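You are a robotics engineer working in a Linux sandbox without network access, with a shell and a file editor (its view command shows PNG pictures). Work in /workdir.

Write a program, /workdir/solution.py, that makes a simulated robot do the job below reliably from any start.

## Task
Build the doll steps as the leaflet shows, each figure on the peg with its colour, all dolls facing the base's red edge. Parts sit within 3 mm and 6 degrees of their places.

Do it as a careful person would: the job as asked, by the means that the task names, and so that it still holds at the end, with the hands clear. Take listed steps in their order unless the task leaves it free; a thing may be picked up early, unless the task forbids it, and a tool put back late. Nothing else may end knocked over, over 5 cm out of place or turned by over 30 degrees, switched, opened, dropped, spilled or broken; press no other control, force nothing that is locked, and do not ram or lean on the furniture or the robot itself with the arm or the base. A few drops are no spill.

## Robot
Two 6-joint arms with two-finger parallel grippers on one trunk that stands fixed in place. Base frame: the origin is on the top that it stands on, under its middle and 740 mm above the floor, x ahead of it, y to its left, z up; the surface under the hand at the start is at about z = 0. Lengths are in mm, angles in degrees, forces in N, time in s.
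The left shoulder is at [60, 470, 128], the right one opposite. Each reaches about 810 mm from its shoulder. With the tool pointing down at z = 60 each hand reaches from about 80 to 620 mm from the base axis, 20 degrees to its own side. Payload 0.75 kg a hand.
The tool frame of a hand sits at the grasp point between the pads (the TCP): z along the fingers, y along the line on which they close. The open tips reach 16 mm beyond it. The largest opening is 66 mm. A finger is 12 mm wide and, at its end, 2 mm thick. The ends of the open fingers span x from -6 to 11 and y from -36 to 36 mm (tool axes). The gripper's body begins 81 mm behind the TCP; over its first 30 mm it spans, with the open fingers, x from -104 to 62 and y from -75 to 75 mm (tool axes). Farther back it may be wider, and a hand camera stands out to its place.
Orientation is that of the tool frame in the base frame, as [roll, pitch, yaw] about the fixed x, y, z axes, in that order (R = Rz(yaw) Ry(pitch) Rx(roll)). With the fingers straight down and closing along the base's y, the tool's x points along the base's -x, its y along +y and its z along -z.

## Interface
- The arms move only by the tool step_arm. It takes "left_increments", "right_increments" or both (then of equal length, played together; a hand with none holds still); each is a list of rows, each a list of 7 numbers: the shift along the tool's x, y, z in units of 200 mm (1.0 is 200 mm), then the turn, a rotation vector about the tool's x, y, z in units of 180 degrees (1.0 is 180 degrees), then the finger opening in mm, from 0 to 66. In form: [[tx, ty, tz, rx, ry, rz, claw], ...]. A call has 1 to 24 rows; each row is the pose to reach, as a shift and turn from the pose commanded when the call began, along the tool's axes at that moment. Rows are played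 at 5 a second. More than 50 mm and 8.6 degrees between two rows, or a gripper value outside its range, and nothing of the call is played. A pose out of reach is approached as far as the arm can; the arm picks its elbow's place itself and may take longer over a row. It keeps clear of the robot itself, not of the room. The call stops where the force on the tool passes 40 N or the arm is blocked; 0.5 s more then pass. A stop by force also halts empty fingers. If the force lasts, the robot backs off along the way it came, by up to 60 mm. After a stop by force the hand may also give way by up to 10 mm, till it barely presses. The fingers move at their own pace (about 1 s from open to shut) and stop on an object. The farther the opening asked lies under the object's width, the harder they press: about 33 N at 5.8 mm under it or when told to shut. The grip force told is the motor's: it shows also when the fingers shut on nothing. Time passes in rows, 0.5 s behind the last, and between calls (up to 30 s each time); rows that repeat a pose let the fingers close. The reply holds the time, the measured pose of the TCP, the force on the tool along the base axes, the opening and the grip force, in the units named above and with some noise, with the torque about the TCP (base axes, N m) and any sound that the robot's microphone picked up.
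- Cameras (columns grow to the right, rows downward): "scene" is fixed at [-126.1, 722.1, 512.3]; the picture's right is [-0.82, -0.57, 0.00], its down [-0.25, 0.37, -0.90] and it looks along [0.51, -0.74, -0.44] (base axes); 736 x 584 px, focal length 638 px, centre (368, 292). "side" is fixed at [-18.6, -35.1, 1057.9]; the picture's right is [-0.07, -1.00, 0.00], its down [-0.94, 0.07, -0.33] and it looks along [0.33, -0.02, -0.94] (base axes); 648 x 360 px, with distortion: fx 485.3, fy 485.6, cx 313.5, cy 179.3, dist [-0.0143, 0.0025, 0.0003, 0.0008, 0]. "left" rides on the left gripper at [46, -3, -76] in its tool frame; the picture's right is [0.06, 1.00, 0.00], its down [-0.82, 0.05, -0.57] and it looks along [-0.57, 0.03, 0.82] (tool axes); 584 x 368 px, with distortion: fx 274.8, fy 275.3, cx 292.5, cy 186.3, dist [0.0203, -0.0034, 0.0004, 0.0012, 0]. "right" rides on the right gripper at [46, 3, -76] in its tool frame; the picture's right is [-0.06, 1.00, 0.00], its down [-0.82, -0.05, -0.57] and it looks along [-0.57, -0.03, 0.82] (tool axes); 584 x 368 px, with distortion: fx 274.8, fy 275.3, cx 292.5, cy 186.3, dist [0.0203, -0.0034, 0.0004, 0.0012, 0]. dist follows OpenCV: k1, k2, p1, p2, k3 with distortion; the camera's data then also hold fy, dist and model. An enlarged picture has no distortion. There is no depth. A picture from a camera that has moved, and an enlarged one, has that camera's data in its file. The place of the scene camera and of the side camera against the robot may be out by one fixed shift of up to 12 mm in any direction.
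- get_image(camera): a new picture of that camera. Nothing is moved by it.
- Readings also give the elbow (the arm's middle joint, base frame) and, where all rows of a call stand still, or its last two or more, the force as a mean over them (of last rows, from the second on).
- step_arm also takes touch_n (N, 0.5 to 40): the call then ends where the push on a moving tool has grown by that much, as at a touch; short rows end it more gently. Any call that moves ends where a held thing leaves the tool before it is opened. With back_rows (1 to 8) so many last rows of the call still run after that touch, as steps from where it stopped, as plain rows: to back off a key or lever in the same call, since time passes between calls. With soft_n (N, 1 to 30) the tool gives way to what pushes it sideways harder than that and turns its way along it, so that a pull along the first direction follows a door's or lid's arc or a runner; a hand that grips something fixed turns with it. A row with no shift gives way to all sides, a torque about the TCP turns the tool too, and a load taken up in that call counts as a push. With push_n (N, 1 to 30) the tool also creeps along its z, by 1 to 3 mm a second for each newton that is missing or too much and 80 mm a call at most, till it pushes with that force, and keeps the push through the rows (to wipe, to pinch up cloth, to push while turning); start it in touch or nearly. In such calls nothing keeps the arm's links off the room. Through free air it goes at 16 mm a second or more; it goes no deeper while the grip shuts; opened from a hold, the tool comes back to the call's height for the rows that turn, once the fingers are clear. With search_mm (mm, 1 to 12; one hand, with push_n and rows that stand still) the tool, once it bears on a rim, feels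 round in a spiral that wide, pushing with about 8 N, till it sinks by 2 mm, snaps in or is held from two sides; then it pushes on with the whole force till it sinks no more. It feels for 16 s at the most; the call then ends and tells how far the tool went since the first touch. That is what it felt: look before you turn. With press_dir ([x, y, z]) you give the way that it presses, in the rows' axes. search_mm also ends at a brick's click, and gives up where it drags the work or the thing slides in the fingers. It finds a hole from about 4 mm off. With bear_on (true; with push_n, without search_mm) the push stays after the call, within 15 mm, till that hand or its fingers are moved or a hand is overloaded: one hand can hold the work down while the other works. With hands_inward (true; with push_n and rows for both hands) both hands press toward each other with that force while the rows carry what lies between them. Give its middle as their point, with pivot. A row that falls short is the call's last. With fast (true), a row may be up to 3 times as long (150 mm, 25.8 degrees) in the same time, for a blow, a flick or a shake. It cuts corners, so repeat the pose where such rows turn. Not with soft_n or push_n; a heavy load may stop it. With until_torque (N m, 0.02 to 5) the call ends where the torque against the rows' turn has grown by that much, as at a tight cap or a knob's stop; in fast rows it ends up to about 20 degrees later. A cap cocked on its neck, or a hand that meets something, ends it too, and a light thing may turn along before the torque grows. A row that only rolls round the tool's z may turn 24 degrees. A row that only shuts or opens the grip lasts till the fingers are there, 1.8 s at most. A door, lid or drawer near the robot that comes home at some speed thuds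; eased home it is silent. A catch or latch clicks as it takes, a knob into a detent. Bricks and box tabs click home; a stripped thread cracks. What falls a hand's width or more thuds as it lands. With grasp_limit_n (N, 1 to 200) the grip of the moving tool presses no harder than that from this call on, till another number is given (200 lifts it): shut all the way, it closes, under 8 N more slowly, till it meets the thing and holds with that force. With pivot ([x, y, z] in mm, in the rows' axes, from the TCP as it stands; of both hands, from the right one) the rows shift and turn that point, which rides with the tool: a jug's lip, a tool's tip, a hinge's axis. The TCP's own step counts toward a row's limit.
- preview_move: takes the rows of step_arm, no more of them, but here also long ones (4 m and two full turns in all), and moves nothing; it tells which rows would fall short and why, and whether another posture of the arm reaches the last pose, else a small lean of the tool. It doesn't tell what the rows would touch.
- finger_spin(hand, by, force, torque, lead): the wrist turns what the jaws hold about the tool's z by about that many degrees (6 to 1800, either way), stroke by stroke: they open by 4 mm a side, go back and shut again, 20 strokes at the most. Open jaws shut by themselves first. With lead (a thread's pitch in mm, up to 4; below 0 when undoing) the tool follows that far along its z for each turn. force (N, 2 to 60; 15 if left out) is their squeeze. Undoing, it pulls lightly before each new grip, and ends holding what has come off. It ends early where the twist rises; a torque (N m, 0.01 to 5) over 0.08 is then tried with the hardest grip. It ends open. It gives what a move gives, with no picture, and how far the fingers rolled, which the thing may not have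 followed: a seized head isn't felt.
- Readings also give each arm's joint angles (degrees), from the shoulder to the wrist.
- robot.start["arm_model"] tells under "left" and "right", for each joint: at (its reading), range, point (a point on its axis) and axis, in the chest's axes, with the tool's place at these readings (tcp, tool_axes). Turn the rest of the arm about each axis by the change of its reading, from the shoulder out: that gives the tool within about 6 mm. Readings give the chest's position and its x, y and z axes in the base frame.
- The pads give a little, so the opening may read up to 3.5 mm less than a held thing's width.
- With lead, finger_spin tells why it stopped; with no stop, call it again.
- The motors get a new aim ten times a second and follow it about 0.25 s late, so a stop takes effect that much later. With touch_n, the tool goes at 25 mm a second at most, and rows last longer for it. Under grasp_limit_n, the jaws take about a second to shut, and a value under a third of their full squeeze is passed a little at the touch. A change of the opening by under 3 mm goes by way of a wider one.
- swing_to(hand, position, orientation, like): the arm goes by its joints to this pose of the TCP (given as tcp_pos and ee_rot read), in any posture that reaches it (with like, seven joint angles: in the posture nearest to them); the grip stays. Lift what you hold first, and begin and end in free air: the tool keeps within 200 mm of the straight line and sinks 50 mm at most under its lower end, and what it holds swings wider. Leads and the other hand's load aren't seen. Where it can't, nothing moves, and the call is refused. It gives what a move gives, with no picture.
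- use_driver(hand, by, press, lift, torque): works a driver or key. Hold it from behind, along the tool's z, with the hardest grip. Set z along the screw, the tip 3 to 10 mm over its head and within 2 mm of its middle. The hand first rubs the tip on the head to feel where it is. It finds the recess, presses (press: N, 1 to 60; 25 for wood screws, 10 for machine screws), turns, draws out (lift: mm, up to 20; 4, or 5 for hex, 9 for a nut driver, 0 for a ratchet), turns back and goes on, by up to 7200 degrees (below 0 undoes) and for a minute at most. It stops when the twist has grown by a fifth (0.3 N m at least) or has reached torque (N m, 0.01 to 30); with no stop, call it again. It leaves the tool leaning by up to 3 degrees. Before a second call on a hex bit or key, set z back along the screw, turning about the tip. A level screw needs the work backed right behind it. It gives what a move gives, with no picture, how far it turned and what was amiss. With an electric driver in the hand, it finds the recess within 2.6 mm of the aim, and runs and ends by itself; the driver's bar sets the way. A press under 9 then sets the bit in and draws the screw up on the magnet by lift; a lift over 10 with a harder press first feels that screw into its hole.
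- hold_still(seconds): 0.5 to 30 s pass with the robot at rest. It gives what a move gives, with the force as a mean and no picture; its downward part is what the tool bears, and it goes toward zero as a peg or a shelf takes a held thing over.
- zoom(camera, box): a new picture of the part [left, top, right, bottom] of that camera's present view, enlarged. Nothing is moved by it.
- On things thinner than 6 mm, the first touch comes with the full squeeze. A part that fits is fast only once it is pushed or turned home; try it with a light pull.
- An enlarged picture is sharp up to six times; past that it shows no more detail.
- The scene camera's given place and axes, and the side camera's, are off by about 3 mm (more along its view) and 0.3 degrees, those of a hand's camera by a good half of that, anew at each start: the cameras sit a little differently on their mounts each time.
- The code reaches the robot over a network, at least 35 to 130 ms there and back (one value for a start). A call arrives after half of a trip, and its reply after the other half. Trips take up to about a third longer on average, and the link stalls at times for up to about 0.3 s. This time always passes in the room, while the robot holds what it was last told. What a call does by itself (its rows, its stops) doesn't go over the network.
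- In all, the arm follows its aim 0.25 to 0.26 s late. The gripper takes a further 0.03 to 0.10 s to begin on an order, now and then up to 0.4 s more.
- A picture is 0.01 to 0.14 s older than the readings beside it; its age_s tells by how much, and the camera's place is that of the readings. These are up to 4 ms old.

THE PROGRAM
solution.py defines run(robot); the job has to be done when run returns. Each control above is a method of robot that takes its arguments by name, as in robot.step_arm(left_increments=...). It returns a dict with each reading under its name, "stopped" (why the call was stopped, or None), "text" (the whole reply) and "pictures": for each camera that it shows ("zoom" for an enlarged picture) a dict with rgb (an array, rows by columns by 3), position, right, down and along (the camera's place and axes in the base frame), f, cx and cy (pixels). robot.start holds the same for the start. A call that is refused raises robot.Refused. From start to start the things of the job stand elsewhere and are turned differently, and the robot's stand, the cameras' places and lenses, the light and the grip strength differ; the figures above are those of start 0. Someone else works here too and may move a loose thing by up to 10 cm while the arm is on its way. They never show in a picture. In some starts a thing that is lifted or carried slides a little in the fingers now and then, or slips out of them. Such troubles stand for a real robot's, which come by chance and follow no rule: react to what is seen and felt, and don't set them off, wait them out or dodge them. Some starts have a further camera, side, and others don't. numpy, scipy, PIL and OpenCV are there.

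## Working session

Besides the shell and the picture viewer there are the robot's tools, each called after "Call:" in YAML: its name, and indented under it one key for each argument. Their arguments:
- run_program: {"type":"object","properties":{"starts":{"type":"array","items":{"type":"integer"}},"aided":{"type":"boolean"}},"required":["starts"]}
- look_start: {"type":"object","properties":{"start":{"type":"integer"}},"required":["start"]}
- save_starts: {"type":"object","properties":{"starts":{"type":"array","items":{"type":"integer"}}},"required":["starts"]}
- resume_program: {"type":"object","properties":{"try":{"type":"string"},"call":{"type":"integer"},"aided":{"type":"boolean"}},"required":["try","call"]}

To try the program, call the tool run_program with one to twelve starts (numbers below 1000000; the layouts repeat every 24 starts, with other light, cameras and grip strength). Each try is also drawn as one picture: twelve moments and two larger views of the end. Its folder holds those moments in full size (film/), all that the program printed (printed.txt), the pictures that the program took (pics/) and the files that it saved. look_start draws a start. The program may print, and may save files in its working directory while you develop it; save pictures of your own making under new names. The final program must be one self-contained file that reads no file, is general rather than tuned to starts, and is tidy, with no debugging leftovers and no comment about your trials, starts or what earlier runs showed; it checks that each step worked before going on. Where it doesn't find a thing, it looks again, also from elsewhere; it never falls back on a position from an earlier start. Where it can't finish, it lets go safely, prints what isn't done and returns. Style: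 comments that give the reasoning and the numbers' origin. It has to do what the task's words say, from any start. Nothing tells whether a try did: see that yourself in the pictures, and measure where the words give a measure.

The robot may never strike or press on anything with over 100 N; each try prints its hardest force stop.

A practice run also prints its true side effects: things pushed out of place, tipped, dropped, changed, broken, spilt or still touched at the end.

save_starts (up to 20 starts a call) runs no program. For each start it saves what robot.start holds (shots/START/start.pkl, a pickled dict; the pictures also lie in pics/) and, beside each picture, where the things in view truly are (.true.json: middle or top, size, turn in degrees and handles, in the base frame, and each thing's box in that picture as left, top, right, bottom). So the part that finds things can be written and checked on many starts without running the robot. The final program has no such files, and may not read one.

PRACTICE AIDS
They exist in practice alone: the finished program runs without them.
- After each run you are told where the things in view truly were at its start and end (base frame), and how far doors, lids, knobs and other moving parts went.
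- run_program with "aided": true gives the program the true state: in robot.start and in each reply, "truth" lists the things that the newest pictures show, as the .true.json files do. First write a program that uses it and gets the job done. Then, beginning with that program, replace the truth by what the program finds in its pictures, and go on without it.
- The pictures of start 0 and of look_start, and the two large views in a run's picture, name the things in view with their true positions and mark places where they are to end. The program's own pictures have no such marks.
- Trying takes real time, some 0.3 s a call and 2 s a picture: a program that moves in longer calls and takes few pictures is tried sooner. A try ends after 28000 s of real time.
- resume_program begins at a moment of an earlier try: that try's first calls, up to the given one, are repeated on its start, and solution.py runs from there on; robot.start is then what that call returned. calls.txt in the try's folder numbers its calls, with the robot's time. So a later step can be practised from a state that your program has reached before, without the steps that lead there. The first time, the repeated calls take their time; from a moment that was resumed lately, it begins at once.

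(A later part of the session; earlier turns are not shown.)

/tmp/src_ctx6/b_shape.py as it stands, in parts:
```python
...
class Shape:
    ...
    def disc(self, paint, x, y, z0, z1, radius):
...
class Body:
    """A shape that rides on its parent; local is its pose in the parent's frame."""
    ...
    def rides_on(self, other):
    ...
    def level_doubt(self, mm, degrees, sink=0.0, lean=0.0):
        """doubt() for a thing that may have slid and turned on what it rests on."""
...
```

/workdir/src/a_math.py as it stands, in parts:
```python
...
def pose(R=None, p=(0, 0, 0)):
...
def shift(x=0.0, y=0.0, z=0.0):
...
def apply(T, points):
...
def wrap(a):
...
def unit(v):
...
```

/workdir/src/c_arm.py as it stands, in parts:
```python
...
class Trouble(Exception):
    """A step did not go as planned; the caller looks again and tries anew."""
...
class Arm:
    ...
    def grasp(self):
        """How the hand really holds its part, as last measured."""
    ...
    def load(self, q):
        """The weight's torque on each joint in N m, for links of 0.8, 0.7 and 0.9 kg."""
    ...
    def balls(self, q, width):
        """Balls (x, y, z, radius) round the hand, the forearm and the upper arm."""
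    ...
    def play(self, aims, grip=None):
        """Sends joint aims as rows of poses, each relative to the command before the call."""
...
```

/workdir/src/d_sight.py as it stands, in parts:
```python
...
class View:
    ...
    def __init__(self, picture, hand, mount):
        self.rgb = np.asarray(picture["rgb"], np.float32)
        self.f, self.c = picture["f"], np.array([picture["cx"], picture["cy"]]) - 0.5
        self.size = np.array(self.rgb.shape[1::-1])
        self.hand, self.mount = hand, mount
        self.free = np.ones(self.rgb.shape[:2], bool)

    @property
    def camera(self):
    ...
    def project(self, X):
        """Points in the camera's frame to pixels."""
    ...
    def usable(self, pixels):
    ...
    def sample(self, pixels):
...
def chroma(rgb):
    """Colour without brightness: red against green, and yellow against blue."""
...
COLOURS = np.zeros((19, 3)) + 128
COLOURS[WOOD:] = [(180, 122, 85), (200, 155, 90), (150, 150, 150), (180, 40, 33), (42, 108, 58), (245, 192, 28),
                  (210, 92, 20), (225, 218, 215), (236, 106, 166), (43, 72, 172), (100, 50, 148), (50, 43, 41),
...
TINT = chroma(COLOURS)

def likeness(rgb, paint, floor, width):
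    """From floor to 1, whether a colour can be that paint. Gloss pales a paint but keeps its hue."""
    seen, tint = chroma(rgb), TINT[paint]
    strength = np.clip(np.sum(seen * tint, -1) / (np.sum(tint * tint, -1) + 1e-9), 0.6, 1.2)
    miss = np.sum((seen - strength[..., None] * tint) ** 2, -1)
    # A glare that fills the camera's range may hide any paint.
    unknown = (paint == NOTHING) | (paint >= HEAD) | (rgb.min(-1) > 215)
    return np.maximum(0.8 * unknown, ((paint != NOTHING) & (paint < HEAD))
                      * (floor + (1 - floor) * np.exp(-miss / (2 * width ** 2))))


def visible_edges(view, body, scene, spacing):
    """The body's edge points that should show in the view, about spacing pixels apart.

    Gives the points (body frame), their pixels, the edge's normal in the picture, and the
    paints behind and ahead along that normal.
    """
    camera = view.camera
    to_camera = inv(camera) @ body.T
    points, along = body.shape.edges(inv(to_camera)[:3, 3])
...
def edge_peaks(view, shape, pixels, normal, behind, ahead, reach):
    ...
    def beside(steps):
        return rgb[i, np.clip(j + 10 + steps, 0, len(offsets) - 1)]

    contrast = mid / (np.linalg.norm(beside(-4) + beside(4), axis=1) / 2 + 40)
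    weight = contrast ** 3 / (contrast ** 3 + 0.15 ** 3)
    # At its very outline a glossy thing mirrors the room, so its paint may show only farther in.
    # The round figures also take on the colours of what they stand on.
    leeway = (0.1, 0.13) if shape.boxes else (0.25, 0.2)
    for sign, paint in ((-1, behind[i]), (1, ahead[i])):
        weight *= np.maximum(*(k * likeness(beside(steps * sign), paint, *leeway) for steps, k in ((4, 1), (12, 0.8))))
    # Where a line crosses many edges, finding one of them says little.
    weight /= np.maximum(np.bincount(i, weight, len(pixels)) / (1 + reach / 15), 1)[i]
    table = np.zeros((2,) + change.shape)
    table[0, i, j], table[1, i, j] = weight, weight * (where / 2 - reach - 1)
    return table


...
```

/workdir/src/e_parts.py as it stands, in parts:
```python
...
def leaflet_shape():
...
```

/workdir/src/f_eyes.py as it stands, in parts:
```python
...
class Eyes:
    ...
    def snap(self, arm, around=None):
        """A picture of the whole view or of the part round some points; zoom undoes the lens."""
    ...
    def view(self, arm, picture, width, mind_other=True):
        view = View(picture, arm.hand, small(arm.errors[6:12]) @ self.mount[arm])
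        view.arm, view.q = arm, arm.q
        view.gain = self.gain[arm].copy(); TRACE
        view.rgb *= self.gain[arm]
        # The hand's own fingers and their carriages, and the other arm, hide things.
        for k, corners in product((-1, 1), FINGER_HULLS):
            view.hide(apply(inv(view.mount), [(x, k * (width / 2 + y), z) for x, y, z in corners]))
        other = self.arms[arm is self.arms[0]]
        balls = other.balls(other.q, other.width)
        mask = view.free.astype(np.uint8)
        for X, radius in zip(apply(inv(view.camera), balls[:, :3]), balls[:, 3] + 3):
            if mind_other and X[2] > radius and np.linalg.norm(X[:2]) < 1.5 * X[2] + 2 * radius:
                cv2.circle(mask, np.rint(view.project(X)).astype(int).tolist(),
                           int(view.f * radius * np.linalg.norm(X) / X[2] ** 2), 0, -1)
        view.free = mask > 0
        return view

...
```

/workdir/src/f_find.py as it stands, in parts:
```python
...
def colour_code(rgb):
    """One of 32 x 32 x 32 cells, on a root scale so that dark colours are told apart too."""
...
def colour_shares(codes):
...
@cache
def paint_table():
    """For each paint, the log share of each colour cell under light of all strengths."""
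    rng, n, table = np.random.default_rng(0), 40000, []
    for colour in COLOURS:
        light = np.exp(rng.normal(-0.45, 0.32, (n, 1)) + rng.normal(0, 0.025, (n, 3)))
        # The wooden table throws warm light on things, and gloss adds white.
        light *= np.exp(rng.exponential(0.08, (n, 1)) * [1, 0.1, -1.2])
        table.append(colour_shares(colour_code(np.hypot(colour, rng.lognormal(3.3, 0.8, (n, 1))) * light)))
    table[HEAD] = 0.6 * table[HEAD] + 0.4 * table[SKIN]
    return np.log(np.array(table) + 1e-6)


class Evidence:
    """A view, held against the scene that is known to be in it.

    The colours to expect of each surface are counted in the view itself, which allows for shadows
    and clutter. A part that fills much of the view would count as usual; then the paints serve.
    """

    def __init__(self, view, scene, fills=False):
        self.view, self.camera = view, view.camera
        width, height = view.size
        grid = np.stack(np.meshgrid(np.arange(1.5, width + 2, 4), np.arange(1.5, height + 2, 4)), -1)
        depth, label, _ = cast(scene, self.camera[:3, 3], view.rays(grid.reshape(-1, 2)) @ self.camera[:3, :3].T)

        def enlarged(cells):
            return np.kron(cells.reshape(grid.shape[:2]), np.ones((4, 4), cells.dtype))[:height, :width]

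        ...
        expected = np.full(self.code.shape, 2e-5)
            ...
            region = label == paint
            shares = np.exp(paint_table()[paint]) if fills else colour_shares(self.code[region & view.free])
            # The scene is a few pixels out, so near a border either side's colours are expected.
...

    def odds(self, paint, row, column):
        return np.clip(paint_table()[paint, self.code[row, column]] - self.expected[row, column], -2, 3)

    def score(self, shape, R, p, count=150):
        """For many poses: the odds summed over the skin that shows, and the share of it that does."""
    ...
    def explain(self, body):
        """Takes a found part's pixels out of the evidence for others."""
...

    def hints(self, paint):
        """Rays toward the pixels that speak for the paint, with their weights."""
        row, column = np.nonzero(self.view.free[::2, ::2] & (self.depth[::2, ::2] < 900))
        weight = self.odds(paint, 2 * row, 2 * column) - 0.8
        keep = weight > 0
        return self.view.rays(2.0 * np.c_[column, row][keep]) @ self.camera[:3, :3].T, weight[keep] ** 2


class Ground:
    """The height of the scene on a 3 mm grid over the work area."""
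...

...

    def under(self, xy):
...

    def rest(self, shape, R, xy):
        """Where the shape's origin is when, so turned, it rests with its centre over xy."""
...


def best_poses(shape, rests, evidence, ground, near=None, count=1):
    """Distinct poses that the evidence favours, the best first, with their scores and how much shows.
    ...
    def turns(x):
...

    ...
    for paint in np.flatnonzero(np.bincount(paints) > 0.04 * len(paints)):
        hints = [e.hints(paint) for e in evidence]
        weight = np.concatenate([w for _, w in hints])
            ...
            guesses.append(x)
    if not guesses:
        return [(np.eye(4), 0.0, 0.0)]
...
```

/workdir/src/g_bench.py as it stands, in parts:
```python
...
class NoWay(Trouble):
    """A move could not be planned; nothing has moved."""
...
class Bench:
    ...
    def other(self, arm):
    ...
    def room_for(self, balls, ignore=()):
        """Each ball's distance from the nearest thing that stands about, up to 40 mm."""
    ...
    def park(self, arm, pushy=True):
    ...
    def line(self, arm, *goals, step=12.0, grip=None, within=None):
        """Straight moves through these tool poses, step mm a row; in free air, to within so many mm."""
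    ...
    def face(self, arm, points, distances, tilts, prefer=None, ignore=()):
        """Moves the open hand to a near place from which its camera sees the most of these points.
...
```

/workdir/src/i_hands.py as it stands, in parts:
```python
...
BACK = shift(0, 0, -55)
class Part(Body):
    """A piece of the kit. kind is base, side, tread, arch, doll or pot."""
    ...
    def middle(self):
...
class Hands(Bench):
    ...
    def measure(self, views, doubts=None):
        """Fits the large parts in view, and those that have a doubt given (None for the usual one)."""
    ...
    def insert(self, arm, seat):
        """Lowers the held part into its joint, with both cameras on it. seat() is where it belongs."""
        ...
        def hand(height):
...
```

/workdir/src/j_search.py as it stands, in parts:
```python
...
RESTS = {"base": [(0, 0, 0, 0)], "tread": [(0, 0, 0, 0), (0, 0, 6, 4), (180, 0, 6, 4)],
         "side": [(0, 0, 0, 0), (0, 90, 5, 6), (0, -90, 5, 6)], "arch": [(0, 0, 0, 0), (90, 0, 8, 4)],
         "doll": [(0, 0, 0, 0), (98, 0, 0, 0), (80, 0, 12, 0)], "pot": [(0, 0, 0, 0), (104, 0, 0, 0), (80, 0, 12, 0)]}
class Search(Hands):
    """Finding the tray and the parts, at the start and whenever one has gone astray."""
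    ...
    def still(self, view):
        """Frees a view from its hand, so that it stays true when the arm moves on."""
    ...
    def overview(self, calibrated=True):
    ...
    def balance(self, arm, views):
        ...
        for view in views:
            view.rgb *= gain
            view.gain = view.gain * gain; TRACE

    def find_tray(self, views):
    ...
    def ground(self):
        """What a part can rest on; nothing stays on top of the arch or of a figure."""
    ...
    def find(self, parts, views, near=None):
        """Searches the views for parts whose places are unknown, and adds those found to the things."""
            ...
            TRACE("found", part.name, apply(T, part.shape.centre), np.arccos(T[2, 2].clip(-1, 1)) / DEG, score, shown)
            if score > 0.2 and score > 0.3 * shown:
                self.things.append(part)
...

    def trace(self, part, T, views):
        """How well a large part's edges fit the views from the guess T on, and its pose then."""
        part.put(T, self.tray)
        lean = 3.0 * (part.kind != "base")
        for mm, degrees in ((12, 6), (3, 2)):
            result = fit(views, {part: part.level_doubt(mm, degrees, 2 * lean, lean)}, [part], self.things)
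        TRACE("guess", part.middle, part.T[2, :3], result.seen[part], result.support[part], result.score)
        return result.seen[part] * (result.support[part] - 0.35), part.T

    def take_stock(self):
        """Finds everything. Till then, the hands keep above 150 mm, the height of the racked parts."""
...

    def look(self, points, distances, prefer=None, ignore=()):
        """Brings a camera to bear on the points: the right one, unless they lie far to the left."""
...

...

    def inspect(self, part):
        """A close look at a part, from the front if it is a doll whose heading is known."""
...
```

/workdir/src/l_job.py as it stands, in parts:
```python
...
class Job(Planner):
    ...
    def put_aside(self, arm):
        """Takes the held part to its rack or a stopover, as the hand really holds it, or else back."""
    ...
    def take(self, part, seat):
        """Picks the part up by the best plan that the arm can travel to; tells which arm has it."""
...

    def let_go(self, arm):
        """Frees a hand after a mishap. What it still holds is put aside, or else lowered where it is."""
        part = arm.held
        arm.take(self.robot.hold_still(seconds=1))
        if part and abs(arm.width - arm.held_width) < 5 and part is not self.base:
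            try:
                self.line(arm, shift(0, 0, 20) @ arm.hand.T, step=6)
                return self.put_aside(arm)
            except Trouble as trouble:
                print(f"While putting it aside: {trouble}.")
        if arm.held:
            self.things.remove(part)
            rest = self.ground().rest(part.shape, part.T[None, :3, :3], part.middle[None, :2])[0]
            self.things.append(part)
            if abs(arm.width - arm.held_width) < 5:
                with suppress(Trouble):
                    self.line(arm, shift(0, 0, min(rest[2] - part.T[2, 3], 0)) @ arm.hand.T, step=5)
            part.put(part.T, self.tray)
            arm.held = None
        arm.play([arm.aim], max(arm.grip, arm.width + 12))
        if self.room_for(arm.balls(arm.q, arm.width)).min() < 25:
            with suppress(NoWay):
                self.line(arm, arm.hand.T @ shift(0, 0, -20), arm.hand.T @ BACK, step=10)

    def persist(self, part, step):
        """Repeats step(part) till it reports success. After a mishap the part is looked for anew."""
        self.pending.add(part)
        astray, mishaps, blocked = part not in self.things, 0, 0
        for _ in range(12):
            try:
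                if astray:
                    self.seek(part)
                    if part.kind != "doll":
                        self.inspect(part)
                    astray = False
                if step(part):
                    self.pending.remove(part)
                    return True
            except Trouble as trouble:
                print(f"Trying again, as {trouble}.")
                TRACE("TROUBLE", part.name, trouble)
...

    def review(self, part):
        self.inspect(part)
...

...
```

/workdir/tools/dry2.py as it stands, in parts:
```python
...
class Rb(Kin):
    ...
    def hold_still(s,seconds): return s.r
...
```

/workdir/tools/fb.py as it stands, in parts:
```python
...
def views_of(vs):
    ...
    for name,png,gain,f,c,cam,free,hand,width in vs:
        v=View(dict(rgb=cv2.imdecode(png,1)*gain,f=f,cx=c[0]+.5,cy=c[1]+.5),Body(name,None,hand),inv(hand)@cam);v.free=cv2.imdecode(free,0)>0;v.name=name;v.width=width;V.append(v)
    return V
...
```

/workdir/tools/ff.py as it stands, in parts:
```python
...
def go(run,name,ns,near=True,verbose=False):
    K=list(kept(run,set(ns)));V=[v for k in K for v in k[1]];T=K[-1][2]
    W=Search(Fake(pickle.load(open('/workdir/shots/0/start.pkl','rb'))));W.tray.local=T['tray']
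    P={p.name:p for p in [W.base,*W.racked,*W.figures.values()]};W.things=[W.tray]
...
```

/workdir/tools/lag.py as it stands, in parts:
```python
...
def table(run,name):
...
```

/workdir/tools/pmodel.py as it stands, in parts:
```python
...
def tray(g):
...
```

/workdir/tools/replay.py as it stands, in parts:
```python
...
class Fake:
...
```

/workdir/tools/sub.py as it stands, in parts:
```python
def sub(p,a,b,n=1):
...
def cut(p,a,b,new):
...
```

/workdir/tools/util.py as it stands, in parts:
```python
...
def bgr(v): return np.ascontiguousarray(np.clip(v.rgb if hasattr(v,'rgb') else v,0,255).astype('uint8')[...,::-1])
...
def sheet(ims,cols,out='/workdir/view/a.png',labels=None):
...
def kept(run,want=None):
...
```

```bash
cd /workdir/tools; cat > /tmp/t.py <<'EOF'
import sys;sys.path.insert(0,'/workdir/tools')
from fb import *
ims=[]
for run,ns in(('015_start0',{69,70}),('015_start14',{279,280}),('015_start5',{282,283})):
    for n,V,T,h in kept(run,ns): ims.append(bgr(V[0]))
sheet(ims,2)
# colour of the side where it truly lay
import ff
W,V,p=ff.go('015_start0','first side',[75,76])
for n,VV,T,h in kept('015_start0',{69,70,75,76,81,82,66,67}):
    v=VV[0];p.local=inv(W.tray.T)@T['first side'] if n<68 else W.T0
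    if n==66: pass
    P,pa,N=p.shape.skin;X=apply(inv(v.camera)@p.T,P);u=v.project(X);m=v.usable(u)&(np.sum((N@(inv(v.camera)@p.T)[:3,:3].T)*unit(X),1)<-.3)
    c=v.sample(u[m][None])[0];print(n,np.percentile(c,[15,50,85],axis=0).round().tolist())
EOF
sed -i 's/^for n,VV,T,h in kept/W.T0=p.local\nfor n,VV,T,h in kept/' /tmp/t.py; python3 /tmp/t.py
```

```text
015_start0 [75, 76] 1.5s [339.08  -6.23  45.39] 90 0.41/0.68 -> [339.98 -10.47  43.37] [ 1.   -0.    0.01] 196/0.94 200/0.13 164/0.58 140/0.31 165/0.22 142/0.26 168/0.40 142/0.39 184/0.24 166/0.20 190/0.15 220/0.16
66 [[126.0, 95.0, 59.0], [145.0, 111.0, 71.0], [180.0, 147.0, 102.0]]
67 [[80.0, 62.0, 43.0], [103.0, 81.0, 53.0], [148.0, 115.0, 71.0]]
69 [[199.0, 176.0, 118.0], [201.0, 193.0, 139.0], [202.0, 212.0, 164.0]]
70 [[199.0, 187.0, 137.0], [201.0, 200.0, 151.0], [202.0, 214.0, 175.0]]
75 [[199.0, 190.0, 134.0], [201.0, 208.0, 157.0], [202.0, 214.0, 181.0]]
76 [[184.0, 144.0, 96.0], [194.0, 158.0, 109.0], [201.0, 172.0, 125.0]]
81 [[199.0, 182.0, 127.0], [201.0, 198.0, 149.0], [202.0, 213.0, 173.0]]
82 [[183.0, 143.0, 95.0], [193.0, 156.0, 109.0], [201.0, 171.0, 124.0]]
```

View /workdir/view/a.png

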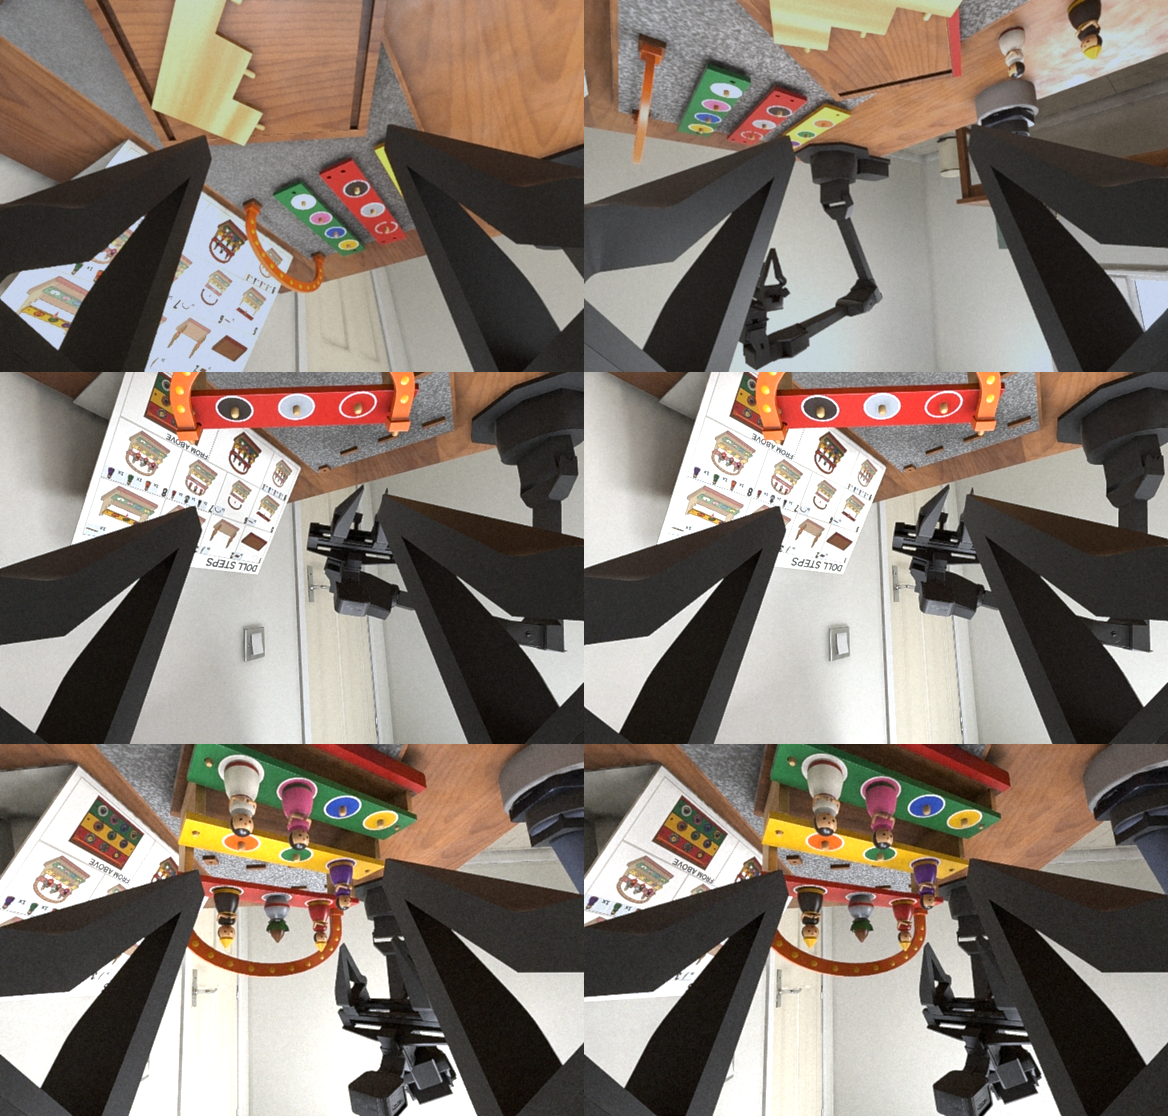

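```bash
cd /workdir/tools; cat > /tmp/e5.py <<'EOF'
import sys;sys.path.insert(0,'/workdir/tools')
from sub import *
cut('d_sight.py','def likeness','def visible_edges','''def likeness(view, rgb, paint, floor, width):
    """From floor to 1, whether a colour can be that paint. Gloss pales a paint but keeps its hue."""
    # A channel at the top of the camera's range may truly be as bright as the paint would have it.
    clipped = rgb > 245 * view.gain
    light = np.where(clipped, 10, rgb / COLOURS[paint]).min(1, keepdims=True)
    seen, tint = chroma(np.maximum(rgb, clipped * light * COLOURS[paint])), TINT[paint]
    strength = np.clip(np.sum(seen * tint, -1) / (np.sum(tint * tint, -1) + 1e-9), 0.6, 1.2)
    miss = np.sum((seen - strength[..., None] * tint) ** 2, -1)
    return np.where((paint == NOTHING) | (paint >= HEAD), 0.8, floor + (1 - floor) * np.exp(-miss / (2 * width ** 2)))


''')
sub('d_sight.py','''        weight *= np.maximum(*(k * likeness(beside(steps * sign), paint, *leeway) for steps, k in ((4, 1), (12, 0.8))))''','''        near, far = (likeness(view, beside(steps * sign), paint, *leeway) for steps in (4, 12))
        weight *= np.maximum(near, 0.8 * far)''')
sub('d_sight.py','''        self.free = np.ones(self.rgb.shape[:2], bool)
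''','''        self.free, self.gain = np.ones(self.rgb.shape[:2], bool), np.ones(3)

    def brighten(self, gain):
        self.rgb, self.gain = self.rgb * gain, self.gain * gain
''')
sub('d_sight.py','(180, 122, 85), (200, 155, 90), (150','(180, 122, 85), (232, 182, 116), (150')
sub('f_eyes.py','''        view.gain = self.gain[arm].copy(); TRACE
        view.rgb *= self.gain[arm]
''','''        view.brighten(self.gain[arm])
''')
sub('j_search.py','''            view.rgb *= gain
            view.gain = view.gain * gain; TRACE
''','''            view.brighten(gain)
''')
sub('f_find.py','''def paint_table():
    """For each paint, the log share of each colour cell under light of all strengths."""''','''def paint_table(gain):
    """For each paint, the log share of each colour cell under light of all strengths, for a camera's gain."""''')
sub('f_find.py','''        table.append(colour_shares(colour_code(np.hypot(colour, rng.lognormal(3.3, 0.8, (n, 1))) * light)))''','''        rgb = np.hypot(colour, rng.lognormal(3.3, 0.8, (n, 1))) * light
        table.append(colour_shares(colour_code(np.minimum(rgb, 253 * np.array(gain)))))''')
sub('f_find.py','self.view, self.camera = view, view.camera','self.view, self.camera, self.table = view, view.camera, paint_table(tuple(view.gain))')
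sub('f_find.py','np.exp(paint_table()[paint]) if fills','np.exp(self.table[paint]) if fills')
sub('f_find.py','np.clip(paint_table()[paint, self.code','np.clip(self.table[paint, self.code')
sub('tools/util.py','v.name=name;v.width=width;V','v.name=name;v.width=width;v.gain=gain;V')
sub('tools/fb.py','v.name=name;v.width=width;V','v.name=name;v.width=width;v.gain=gain;V')
EOF
python3 /tmp/e5.py; python3 ff.py 015_0 "first side" 69,70 75,76 81,82 85,86; for s in 5 14 18; do python3 tr.py 015_$s 100 9000 +found +fit | grep -B2 -E "found.*(doll|pot)" | cut -c1-70 | awk '/fit/{f=f" "$3} /found/{print f" :",$0; f=""}' | head -40; done
```

```text
015_start0 [69, 70] 1.6s [342.59 -15.49  47.71] 86 0.92/0.59 -> [339.47 -10.78  43.27] [ 1.  0. -0.] 139/0.99 144/0.22 151/0.38 147/0.19 117/0.14 146/0.19 167/0.15 138/0.22 164/0.10 231/0.15 166/0.22 206/0.19
015_start0 [75, 76] 1.2s [362.13 -31.73  48.57] 93 0.91/0.75 -> [339.99 -10.47  43.36] [ 1.   -0.    0.01] 157/0.24 189/0.96 164/0.62 204/0.22 164/0.38 172/0.22 146/0.38 170/0.31 156/0.49
015_start0 [81, 82] 1.5s [377.84 -25.44  43.55] 91 0.87/0.80 -> [339.97 -10.5   43.43] [ 1.   -0.01  0.01] 144/0.29 194/0.96 184/0.41 192/0.15 195/0.24 177/0.41 239/0.20 175/0.14 156/0.24 158/0.15 177/0.20
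015_start0 [85, 86] 1.5s [333.15 -26.21  47.18] 93 0.79/0.70 -> [339.5  -10.63  43.36] [1. 0. 0.] 156/0.22 159/0.92 190/0.27 185/0.17 226/0.12 130/0.35 179/0.15 169/0.43 123/0.24 245/0.12 172/0.17 137/0.36
 #139 #140 : 893 found orange doll [127.01 -290.14 29.8 ] 0.00 1.11 0.66
 #154 #155 : 999 found orange doll [338.66 -295.84 47.8 ] 0.00 1.47 0.66
 #169 #170 : 1135 found orange doll [340.01 -295.92 47.8 ] 0.00 1.54 0.66
 #184 #185 : 1295 found orange doll [338.47 -295.77 47.8 ] 0.00 1.47 0.67
 #204 #205 : 1480 found green doll [153.44 -175.93 29.8 ] 0.00 0.94 0.55
 #210 #211 : 1508 found green doll [154.83 -176.65 29.8 ] 0.00 1.40 0.67
 #216 #217 : 1538 found green doll [154.81 -176.66 29.8 ] 0.00 1.37 0.67
 #222 #223 : 1567 found green doll [154.61 -176.43 29.8 ] 0.00 1.41 0.67
 #265 #266 : 1904 found pink doll [305.69 -67.23 103.06] 0.00 0.21 0.56
 #282 #283 : 2020 found pink doll [235.37 -114.59 47.8 ] 0.00 0.07 0.03
 #294 #295 : 2090 found pink doll [540.47 188.33 31.45] 117.89 0.05 0.33
 #306 #307 : 2159 found pink doll [548.98 184.94 30.96] 98.00 0.02 0.49
 #318 #319 : 2227 found pink doll [74.65 545.75 180.69] 68.97 0.00 0.00
 #328 #329 : 2311 found blue doll [234.72 -185.58 47.8 ] 0.00 1.40 0.67
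 #369 #370 : 2587 found pink doll [541.93 191.9 34.61] 113.57 -0.08 0.36
 #381 #382 : 2651 found pink doll [80.17 528.71 199.8 ] 0.00 0.00 0.00
 #393 #394 : 2717 found pink doll [43.91 -586.05 35.14] 72.62 0.02 0.01
 #405 #406 : 2781 found pink doll [51.5 -620.09 23.6 ] 71.22 0.06 0.03
 #417 #418 : 2842 found pink doll [548.9 182.76 30.92] 98.00 0.05 0.50
 #432 #433 : 2952 found orange doll [235.74 -187.56 47.8 ] 0.00 1.44 0.66
 #457 #458 : 3087 found green doll [153.95 -177.61 29.8 ] 0.00 0.93 0.58
 #463 #464 : 3111 found green doll [154.96 -176.64 29.8 ] 0.00 1.35 0.67
 #473 #474 : 3154 found green doll [154.67 -177.29 29.8 ] 0.00 1.38 0.67
 #481 #482 : 3197 found green doll [154.28 -176.81 29.8 ] 0.00 1.33 0.66
 #35 #36 : 134 found purple doll [144.93 -8.57 29.8 ] 0.00 1.44 0.67
 #43 #44 : 169 found purple doll [144.3 -9.92 29.8 ] 0.00 1.44 0.67
 #51 #52 : 201 found purple doll [144.8 -7.38 29.8 ] 0.00 1.45 0.67
 #57 #58 : 219 found purple doll [143.76 -10.57 29.8 ] 0.00 1.15 0.58
 #79 #80 : 297 found purple doll [144.78 -9.73 29.8 ] 0.00 1.42 0.67
 #85 #86 : 314 found purple doll [143.87 -9.79 29.8 ] 0.00 1.14 0.58
 #91 #92 : 330 found purple doll [143.41 -10.61 29.8 ] 0.00 1.18 0.58
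 #99 #100 : 359 found purple doll [144.64 -9.34 29.8 ] 0.00 1.37 0.67
 #139 #140 : 581 found purple doll [142.6 -14.55 29.8 ] 0.00 1.38 0.76
 #145 #146 : 597 found purple doll [141.28 -15.48 29.8 ] 0.00 1.32 0.75
 #151 #152 : 613 found purple doll [142.41 -14.97 29.8 ] 0.00 1.36 0.76
 #157 #158 : 629 found purple doll [142.8 -13.57 29.8 ] 0.00 1.41 0.76
 #175 #176 : 700 found purple doll [144.01 -6.76 29.8 ] 0.00 1.28 0.79
 #183 #184 : 716 found purple doll [145.01 -7.52 29.8 ] 0.00 1.31 0.79
 #191 #192 : 732 found purple doll [143.71 -11.14 29.8 ] 0.00 1.33 0.79
 #197 #198 : 747 found purple doll [143.92 -9.51 29.8 ] 0.00 1.24 0.74
 #301 #302 : 1653 found pot [159.29 -89.11 30. ] 0.00 0.83 0.65
 #307 #308 : 1686 found pot [157.79 -85.5 30. ] 0.00 0.62 0.59
 #312 #313 : 1708 found pot [158.1 -85.61 30. ] 0.00 0.63 0.62
 #317 #318 : 1734 found pot [158.84 -86.65 30. ] 0.00 0.56 0.58
 #344 #345 : 1971 found orange doll [237.92 -188.25 47.8 ] 0.00 1.51 0.68
 #364 #365 : 2204 found orange doll [235.06 -187.71 47.8 ] 0.00 1.34 0.60
 #376 #377 : 2288 found orange doll [236.05 -188.66 47.8 ] 0.00 1.45 0.67
 #393 #394 : 2432 found orange doll [236.04 -187.85 47.8 ] 0.00 1.48 0.66
 #420 #421 : 2625 found green doll [388.8 -519.86 29.8 ] 0.00 1.42 0.67
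 #436 #437 : 2721 found green doll [386.7 -520.27 29.8 ] 0.00 1.43 0.67
 #442 #443 : 2746 found green doll [386.73 -521.03 29.8 ] 0.00 1.52 0.67
 #456 #457 : 2830 found green doll [389.36 -520.13 29.8 ] 0.00 1.37 0.61
 #474 #475 : 2921 found purple doll [143.35 -15.89 29.8 ] 0.00 1.32 0.81
 #480 #481 : 2938 found purple doll [144.33 -15.59 29.8 ] 0.00 1.28 0.78
 #497 #498 : 3067 found purple doll [241.53 -45.78 102.65] 0.00 0.02 0.01
 #509 #510 : 3127 found purple doll [536.17 176.39 36.86] 131.20 -0.17 0.17
 #521 #522 : 3186 found purple doll [336.38 -55.97 85.13] 98.00 -0.12 0.06
 #527 #528 : 3212 found white doll [137.37 -141.56 29.8 ] 0.00 0.96 0.59
 #549 #550 : 3325 found white doll [385.86 -400.57 47.8 ] 0.00 1.00 0.73
 #644 #645 : 3821 found yellow doll [223.7 -439.89 26.53] 63.52 0.77 0.51
 #678 #679 : 4050 found purple doll [80.18 527.79 199.8 ] 0.00 0.00 0.00
 #690 #691 : 4105 found purple doll [314.51 -48.84 85.05] 98.00 -0.16 0.08
 #702 #703 : 4161 found purple doll [330.87 -52.59 85.19] 98.00 -0.09 0.05
 #714 #715 : 4218 found purple doll [44.26 -589.92 22.48] 98.00 -0.08 0.20
 #53 #54 : 230 found pot [361.26 -155.24 48. ] 0.00 0.79 2.00
 #59 #60 : 254 found pot [361.96 -156.04 48. ] 0.00 0.36 0.61
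 #211 #212 : 1631 found orange doll [343.81 -294.71 47.8 ] 0.00 1.47 0.67
 #230 #231 : 1780 found green doll [147.32 -167.14 29.8 ] 0.00 1.19 0.69
 #236 #237 : 1810 found green doll [149.11 -164.32 29.8 ] 0.00 1.40 0.67
 #248 #249 : 1884 found green doll [342.57 -293.66 47.8 ] 0.00 1.44 0.67
 #301 #302 : 2356 found pink doll [456.04 -62.12 175.63] 0.00 0.00 0.00
 #313 #314 : 2426 found pink doll [541.5 70.33 32.42] 131.67 -0.06 0.09
 #325 #326 : 2491 found pink doll [553.46 180.78 32.97] 107.15 0.03 0.41
 #337 #338 : 2557 found pink doll [565.45 182.95 46.05] 98.00 -0.06 0.41
 #349 #350 : 2621 found pink doll [563.86 183.66 42.33] 94.32 -0.01 0.42
 #361 #362 : 2719 found yellow doll [211.76 -464.36 12.92] 102.44 1.12 0.62
 #365 #366 : 2747 found yellow doll [213.24 -462.58 12.91] 102.43 1.12 0.62
 #367 #368 : 2762 found yellow doll [211.61 -465.31 13.25] 103.68 1.04 0.61
 #385 #386 : 2848 found pink doll [552.31 179.11 31.03] 98.00 -0.01 0.36
 #397 #398 : 2910 found pink doll [630.32 382.97 142.8 ] 98.00 0.00 0.00
 #409 #410 : 2974 found pink doll [125.57 -485.74 199.8 ] 0.00 0.00 0.00
 #421 #422 : 3037 found pink doll [554.55 182.93 31.01] 98.00 -0.02 0.47
 #433 #434 : 3102 found pink doll [557.87 174.39 39.87] 98.00 -0.02 0.25
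 #439 #440 : 3130 found orange doll [372.63 -100.8 85.08] 98.00 0.00 0.01
 #451 #452 : 3191 found orange doll [388.71 -52.24 139.52] 0.00 0.30 1.21
 #463 #464 : 3252 found orange doll [559.28 160.32 53.78] 137.63 -0.04 0.09
 #475 #476 : 3313 found orange doll [387.25 -38.64 132.96] 132.63 0.03 0.14
 #487 #488 : 3376 found orange doll [642.47 381.54 128.5 ] 80.00 0.00 0.00
 #491 #492 : 3401 found yellow doll [213.85 -468.72 14.78] 107.43 1.00 0.63
 #495 #496 : 3423 found yellow doll [213.91 -466.54 11.91] 95.43 1.22 0.63
 #499 #500 : 3443 found yellow doll [213.79 -465.04 13.74] 104.91 1.06 0.63
 #509 #510 : 3481 found green doll [338.06 -76.98 84.98] 98.00 0.14 0.06
 #521 #522 : 3538 found green doll [549.06 66.92 47.62] 0.00 0.05 0.40
 #533 #534 : 3598 found green doll [546.22 71.39 46.76] 34.86 0.08 0.27
 #545 #546 : 3657 found green doll [331.76 -20.62 139.4 ] 0.00 0.14 0.29
 #557 #558 : 3718 found green doll [330.22 -22.38 139.37] 0.00 0.21 0.31
 #567 #568 : 3761 found white doll [381.77 -107.59 103.38] 0.00 0.33 0.52
```

```bash
cd /workdir/tools; cat > ff2.py <<'EOF'
from ff import *
import f_find
CASES=[('5','pink',265),('5','pink',282),('14','purple',497),('18','pink',301),('18','orange',439),('18','green',509),('18','white',567)]
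if not os.path.exists('/tmp/ff2.pkl'):
    D=[]
    for r,c,n in CASES:
        K=list(kept('015_start'+r,{n-1,n,n+1}));D.append((r,c,n,K[1][1]+K[2][1],K[2][2],K[0][2][c+' doll']))
    pickle.dump(D,open('/tmp/ff2.pkl','wb'))
ims=[]
for r,c,n,V,T,true in pickle.load(open('/tmp/ff2.pkl','rb')):
    W=Search(Fake(pickle.load(open('/workdir/shots/0/start.pkl','rb'))));W.tray.local=T['tray'];name=c+' doll'
    P={p.name:p for p in [W.base,*W.racked,*W.figures.values()]};W.things=[W.tray]
    for k,t in T.items():
        if k in P and k!=name: P[k].put(t,W.tray);W.things.append(P[k])
        elif k=='leaflet': W.things.append(Body(k,leaflet_shape(),t))
    p=P[name];G=W.ground();p.put(true,W.tray);fit(V,{p:p.level_doubt(3,0)},[p],W.things+[p]);true=p.T;o=[]
    for fills in(False,True):
        E=[Evidence(v,[W.room,*W.things],fills) for v in V]
        s=np.sum([e.score(p.shape,true[None,:3,:3],true[None,:3,3]) for e in E],0)[:,0]
        b=best_poses(p.shape,RESTS['doll'],E,G,(true[:3,3],140))[0]
        o+=[s,'best %.2f/%.2f off %.0f'%(b[1],b[2],np.linalg.norm((b[0]-true)[:3,3]))]
    print(r,c,true[:3,3],'rest z %.1f'%G.rest(p.shape,true[None,:3,:3],true[None,:2,3])[0,2],*o)
    u=V[0].project(apply(inv(V[0].camera),p.middle)).astype(int);I=cv2.copyMakeBorder(bgr(V[0]),50,50,50,50,0);ims.append(cv2.resize(I[max(u[1],0):u[1]+100,max(u[0],0):u[0]+100],None,fx=3,fy=3))
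sheet(ims,4)
EOF
python3 ff2.py
```

```text
5 pink [305.27 -66.2   73.01] rest z 73.2 [0.05 0.57] best 0.03/0.55 off 1 [0.42 0.57] best 0.59/0.57 off 6
5 pink [305.57 -64.89  73.05] rest z 73.2 [0.26 0.65] best 0.00/0.00 off 88 [0.58 0.65] best 0.06/0.06 off 73
14 purple [254.67  30.17 108.81] rest z 108.8 [-0.    0.61] best 0.06/0.04 off 140 [0.41 0.61] best 0.14/0.12 off 95
18 pink [331.22 -80.28  73.13] rest z 73.3 [-0.17  0.55] best 0.08/0.04 off 162 [0.34 0.55] best 0.51/0.53 off 2
18 orange [389.41 -53.07 109.42] rest z 109.7 [0.03 0.61] best 0.24/0.64 off 4 [0.4  0.61] best 0.61/0.62 off 3
18 green [332.18 -21.42 109.23] rest z 109.5 [-0.26  0.61] best 0.08/0.03 off 79 [0.46 0.61] best 0.35/0.15 off 69
18 white [ 380.05 -109.65   73.47] rest z 73.6 [0.02 0.54] best 0.14/0.06 off 162 [0.31 0.54] best 0.56/0.51 off 0
```

View /workdir/view/a.png

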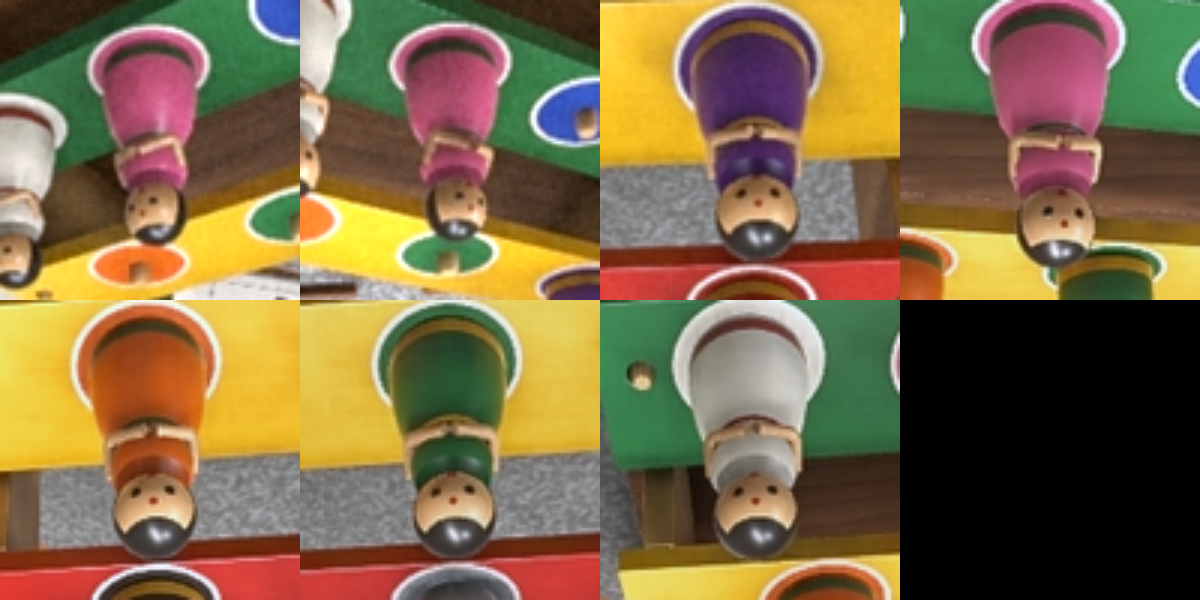

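```bash
cd /workdir/tools; cat > /tmp/e6.py <<'EOF'
import sys;sys.path.insert(0,'/workdir/tools')
from sub import *
sub('f_find.py','''    The colours to expect of each surface are counted in the view itself, which allows for shadows
    and clutter. A part that fills much of the view would count as usual; then the paints serve.''','''    The colours to expect of a wide surface are counted in the view itself, which allows for shadows
    and clutter. Where the part sought could fill much of the surface, the known paints serve.''')
sub('f_find.py','''            shares = np.exp(self.table[paint]) if fills else colour_shares(self.code[region & view.free])
''','''            wide = not fills and paint in (NOTHING, WOOD, FELT, WHITE, BLACK) and np.sum(region & view.free) > 5000
            shares = colour_shares(self.code[region & view.free]) if wide else np.exp(self.table[paint])
''')
cut('f_find.py','    def hints','class Ground','''    def hints(self, paint):
        """A row for each pixel that speaks for the paint: its weight, the eye, its ray, and how far that goes."""
        row, column = 2 * np.array(np.nonzero(self.view.free[::2, ::2] & (self.depth[::2, ::2] < 900)))
        weight = self.odds(paint, row, column) - 0.8
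        rays = self.view.rays(np.c_[column, row]) @ self.camera[:3, :3].T
        return np.c_[weight ** 2, 0 * rays + self.camera[:3, 3], rays, self.depth[row, column]][weight > 0]


''')
cut('f_find.py','        hints = [e.hints','    if not guesses','''        hints, n = np.vstack([e.hints(paint) for e in evidence]), 500
        if len(hints):
            _, eye, ray, far = np.hsplit(rng.choice(hints, n, p=hints[:, 0] / hints[:, 0].sum()), (1, 4, 7))
            x = np.c_[np.zeros((n, 2)), rng.uniform(0, 2 * np.pi, n), rests[rng.integers(len(rests), size=n)]]
            R = turns(x)
            point = (R @ points[rng.choice(np.flatnonzero(paints == paint), n), :, None])[..., 0]
            # It lies before what the ray would hit; how far before follows from the ground beneath it.
            height = (eye + ray * far)[:, 2] + rng.uniform(5, 120, n)
            for _ in range(3):
                hit = eye + ray * ((height - eye[:, 2]) / np.minimum(ray[:, 2], -0.05))[:, None]
                x[:, :2] = (hit - point + R @ shape.centre)[:, :2]
                height = (ground.rest(shape, R, x[:, :2]) + point)[:, 2]
            guesses.append(x)
''')
cut('j_search.py','    def look(self','    def inspect','''    def look(self, points, distances, prefer=None, ignore=(), swap=False):
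        """Brings a camera to bear on the points: the right one, unless they lie far to the left."""
        for arm in self.arms if (points[:, 1].mean() > 130) != swap else self.arms[::-1]:
            for _ in range(2):
                try:
                    return arm, self.face(arm, points, distances, (0, 15, 30, 45), prefer, ignore)
                except NoWay:
                    self.park(self.other(arm))
        raise NoWay("there is no place to look from")

    def look_round(self, part, headings):
        """One more view of the ground round a lost part's last place, from a heading not yet used."""
        place = np.r_[part.middle[:2], self.ground().under(part.middle[:2]) + 20]
        # A part is moved by 100 mm at the most; one that falls may roll about as far.
        wide = 100 + part.shape.radius
        ring = place + [(r * np.cos(a), r * np.sin(a), 0) for r in (20, 0.6 * wide) for a in np.arange(6) * 60 * DEG]
        self.fog = [Body("fog", Shape().disc(WOOD, *place[:2], 0, place[2] + part.shape.hi[2], wide).done(), np.eye(4))]
        try:
            arm, heading = self.look(ring, (230, 290, 350, 420), swap=len(headings) == 2,
                                     prefer=lambda h: sum(4 * np.exp(-abs(wrap(h - k))) for k in headings))
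        finally:
            self.fog = []
        headings.append(heading)
        view = self.eyes.snap(arm)
        self.measure([view])
        return self.still(view)

    def seek(self, part):
        """Finds a part anew: round its last place, from up to four sides, and failing that everywhere."""
        views, headings, before = [], [], part.middle
        riders = [b for b in self.things if b.rides_on(part)]
        self.things = [b for b in self.things if b not in riders]
        for _ in range(4 if riders else 0):
            with suppress(NoWay):
                views.append(self.look_round(part, headings))
            if len(views) > 1:
                self.find([part], views, (before, 110 + part.shape.radius))
                if part in self.things:
                    break
        if part not in self.things:
            self.find([part], views + self.overview())
        self.things += [b for b in riders if b is not part]
        if part not in self.things:
            raise Trouble(f"the {part.name} is not to be seen")
        # If it has not moved after all, its edges merely show badly in this light.
        if np.linalg.norm(part.middle - before) < 8 and part.upright:
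            part.share = 0.35

''')
cut('j_search.py','            if score > 0.2 and score','    def trace','''            found = score > 0.2 and score > 0.3 * shown
            if found and not part.figure:
                # The colours of the woods differ little, so a large part's edges have the last word.
                support, T = max((self.trace(part, guess[0], views) for guess in guesses), key=lambda r: r[0])
                found = support > 0.45
            if found:
                part.put(T, self.tray)
                part.seated, part.yaw_doubt = False, np.pi * (part.kind == "doll")
                self.things.append(part)
                for e in evidence:
                    e.explain(part)

''')
cut('j_search.py','    def trace','    def take_stock','''    def trace(self, part, T, views):
        """The share of a large part's edges that the views bear out near the guess T, and its pose then."""
        body, lean = Part(part.name, part.kind, part.shape), 3.0 * (part.kind != "base")
        body.local = T
        for mm, degrees in ((12, 6), (3, 2)):
            result = fit(views, {body: body.level_doubt(mm, degrees, 2 * lean, lean)}, [body], [body, *self.things])
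        TRACE("guess", body.middle, body.T[2, :3], result.seen[body], result.support[body])
        return result.support[body] * result.seen[body] / (result.seen[body] + 30), body.T

''')
cut('l_job.py','    def let_go','    def review','''    def let_go(self, arm):
        """Frees a hand after a mishap. What it still holds is put aside, or else lowered where it is."""
        part = arm.held
        if part and abs(arm.width - arm.held_width) < 5 and part is not self.base:
            with suppress(NoWay):
                self.line(arm, shift(0, 0, 20) @ arm.hand.T, step=6)
            try:
                return self.put_aside(arm)
            except Trouble as trouble:
                print(f"While putting it aside: {trouble}.")
        if arm.held:
            self.things.remove(part)
            rest = pose(part.T[:3, :3], self.ground().rest(part.shape, part.T[None, :3, :3], part.middle[None, :2])[0])
            self.things.append(part)
            if abs(arm.width - arm.held_width) < 5 and rest[2, 3] < part.T[2, 3]:
                with suppress(Trouble):
                    self.line(arm, rest @ arm.grasp.T, step=5)
            part.put(rest, self.tray)
            arm.held = None
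        arm.play([arm.aim], max(arm.grip, arm.width + 12))
        if self.room_for(arm.balls(arm.q, arm.width)).min() < 25:
            with suppress(NoWay):
                self.line(arm, arm.hand.T @ shift(0, 0, -20), arm.hand.T @ BACK, step=10)

    def recover(self, part):
        """Looks for a part after a mishap, first where it should be."""
        if part in self.things:
            with suppress(Trouble):
                return self.inspect(part)
        self.seek(part)
        self.inspect(part)

    def persist(self, part, step):
        """Repeats step(part) till it reports success, with a fresh look after each mishap."""
        self.pending.add(part)
        astray, mishaps, blocked, done = part not in self.things, 0, 0, False
        for _ in range(14):
            try:
                if astray:
                    self.recover(part)
                astray, done = False, step(part)
            except Trouble as trouble:
                print(f"Trying again, as {trouble}.")
                TRACE("TROUBLE", part.name, trouble)
                reply = self.robot.hold_still(seconds=1)
                for arm in sorted(self.arms, key=lambda a: a.held is not None):
                    arm.take(reply)
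                    with suppress(Trouble):
                        self.let_go(arm)
                # What was twice out of reach or out of sight will be so a third time.
                blocked += isinstance(trouble, NoWay) or part not in self.things
                astray, mishaps = True, mishaps + 1
            if done or mishaps == 6 or blocked == 2:
                break
        self.pending.remove(part)
        return done

''')
EOF
python3 /tmp/e6.py; python3 ff2.py;  python3 ff.py 015_0 "first side" 69,70 75,76 | cut -c1-150; cat p2.sh; cat ts6.py
```

```text
5 pink [305.27 -66.2   73.01] rest z 73.2 [0.45 0.57] best 0.62/0.57 off 6 [0.42 0.57] best 0.61/0.57 off 3
5 pink [305.57 -64.89  73.05] rest z 73.2 [0.58 0.65] best 0.78/0.68 off 1 [0.58 0.65] best 0.76/0.70 off 4
14 purple [254.67  30.17 108.81] rest z 108.8 [0.44 0.61] best 0.76/0.63 off 1 [0.41 0.61] best 0.67/0.65 off 1
18 pink [331.22 -80.28  73.13] rest z 73.3 [0.35 0.55] best 0.53/0.56 off 2 [0.34 0.55] best 0.58/0.56 off 2
18 orange [389.41 -53.07 109.42] rest z 109.7 [0.41 0.61] best 0.70/0.63 off 1 [0.4  0.61] best 0.69/0.64 off 3
18 green [332.18 -21.42 109.23] rest z 109.5 [0.47 0.61] best 0.72/0.64 off 2 [0.46 0.61] best 0.61/0.64 off 1
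18 white [ 380.05 -109.65   73.47] rest z 73.6 [0.34 0.54] best 0.61/0.54 off 3 [0.31 0.54] best 0.58/0.51 off 0
015_start0 [69, 70] 1.5s [341.88 -11.63  45.53] 93 0.85/0.58 -> [339.46 -10.78  43.27] [ 1.  0. -0.] 138/0.99 122/0.23 146/0.20 184/0.14 147/0.37 120/
015_start0 [75, 76] 1.6s [366.08 -35.92  45.92] 88 0.92/0.77 -> [340.   -10.47  43.35] [ 1.   -0.    0.01] 207/0.29 155/0.21 84/0.11 189/0.96 164/0.62
#!/bin/bash
# run a script on the recorded starts, two at a time
cd /workdir/tools; export OMP_NUM_THREADS=1; (python3 $1 24 26 29 31 > /tmp/a.txt 2>&1 &  python3 $1 32 37 38 45 > /tmp/b.txt 2>&1; wait); cat /tmp/a.txt /tmp/b.txt
from ts import *
for n in map(int,sys.argv[1:]):
    W,V,truth,_=pickle.load(open(f'/tmp/sv{n}.pkl','rb'))
    for v in V: v.rgb=v.rgb.astype('float32')
    W.figures={k:W.figures[k] for k in FIGURES.values()};L=[];j_search.TRACE=lambda *a:L.append(a);t=time.time()
    for k,p in W.figures.items(): p.shape=shape_of(p.name)
    W.find(list(W.figures.values()),V);S={a[1]:a for a in L if a[0]=='found'};o=[]
    for p in W.figures.values():
        a=S[p.name];e=np.linalg.norm(a[2]-truth[p.name][0]);tl=truth[p.name][1]
        o.append('%s %.1f/%.1f e%.0f%s%s'%(p.name[:3],a[4],a[4]/(a[5]+1e-9),e,' t%.0f/%.0f'%(a[3],tl) if tl or a[3]>1 else '',' <<<<<' if e>10 else ''))
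    print(n,'%.0fs'%(time.time()-t),' | '.join(o))
```

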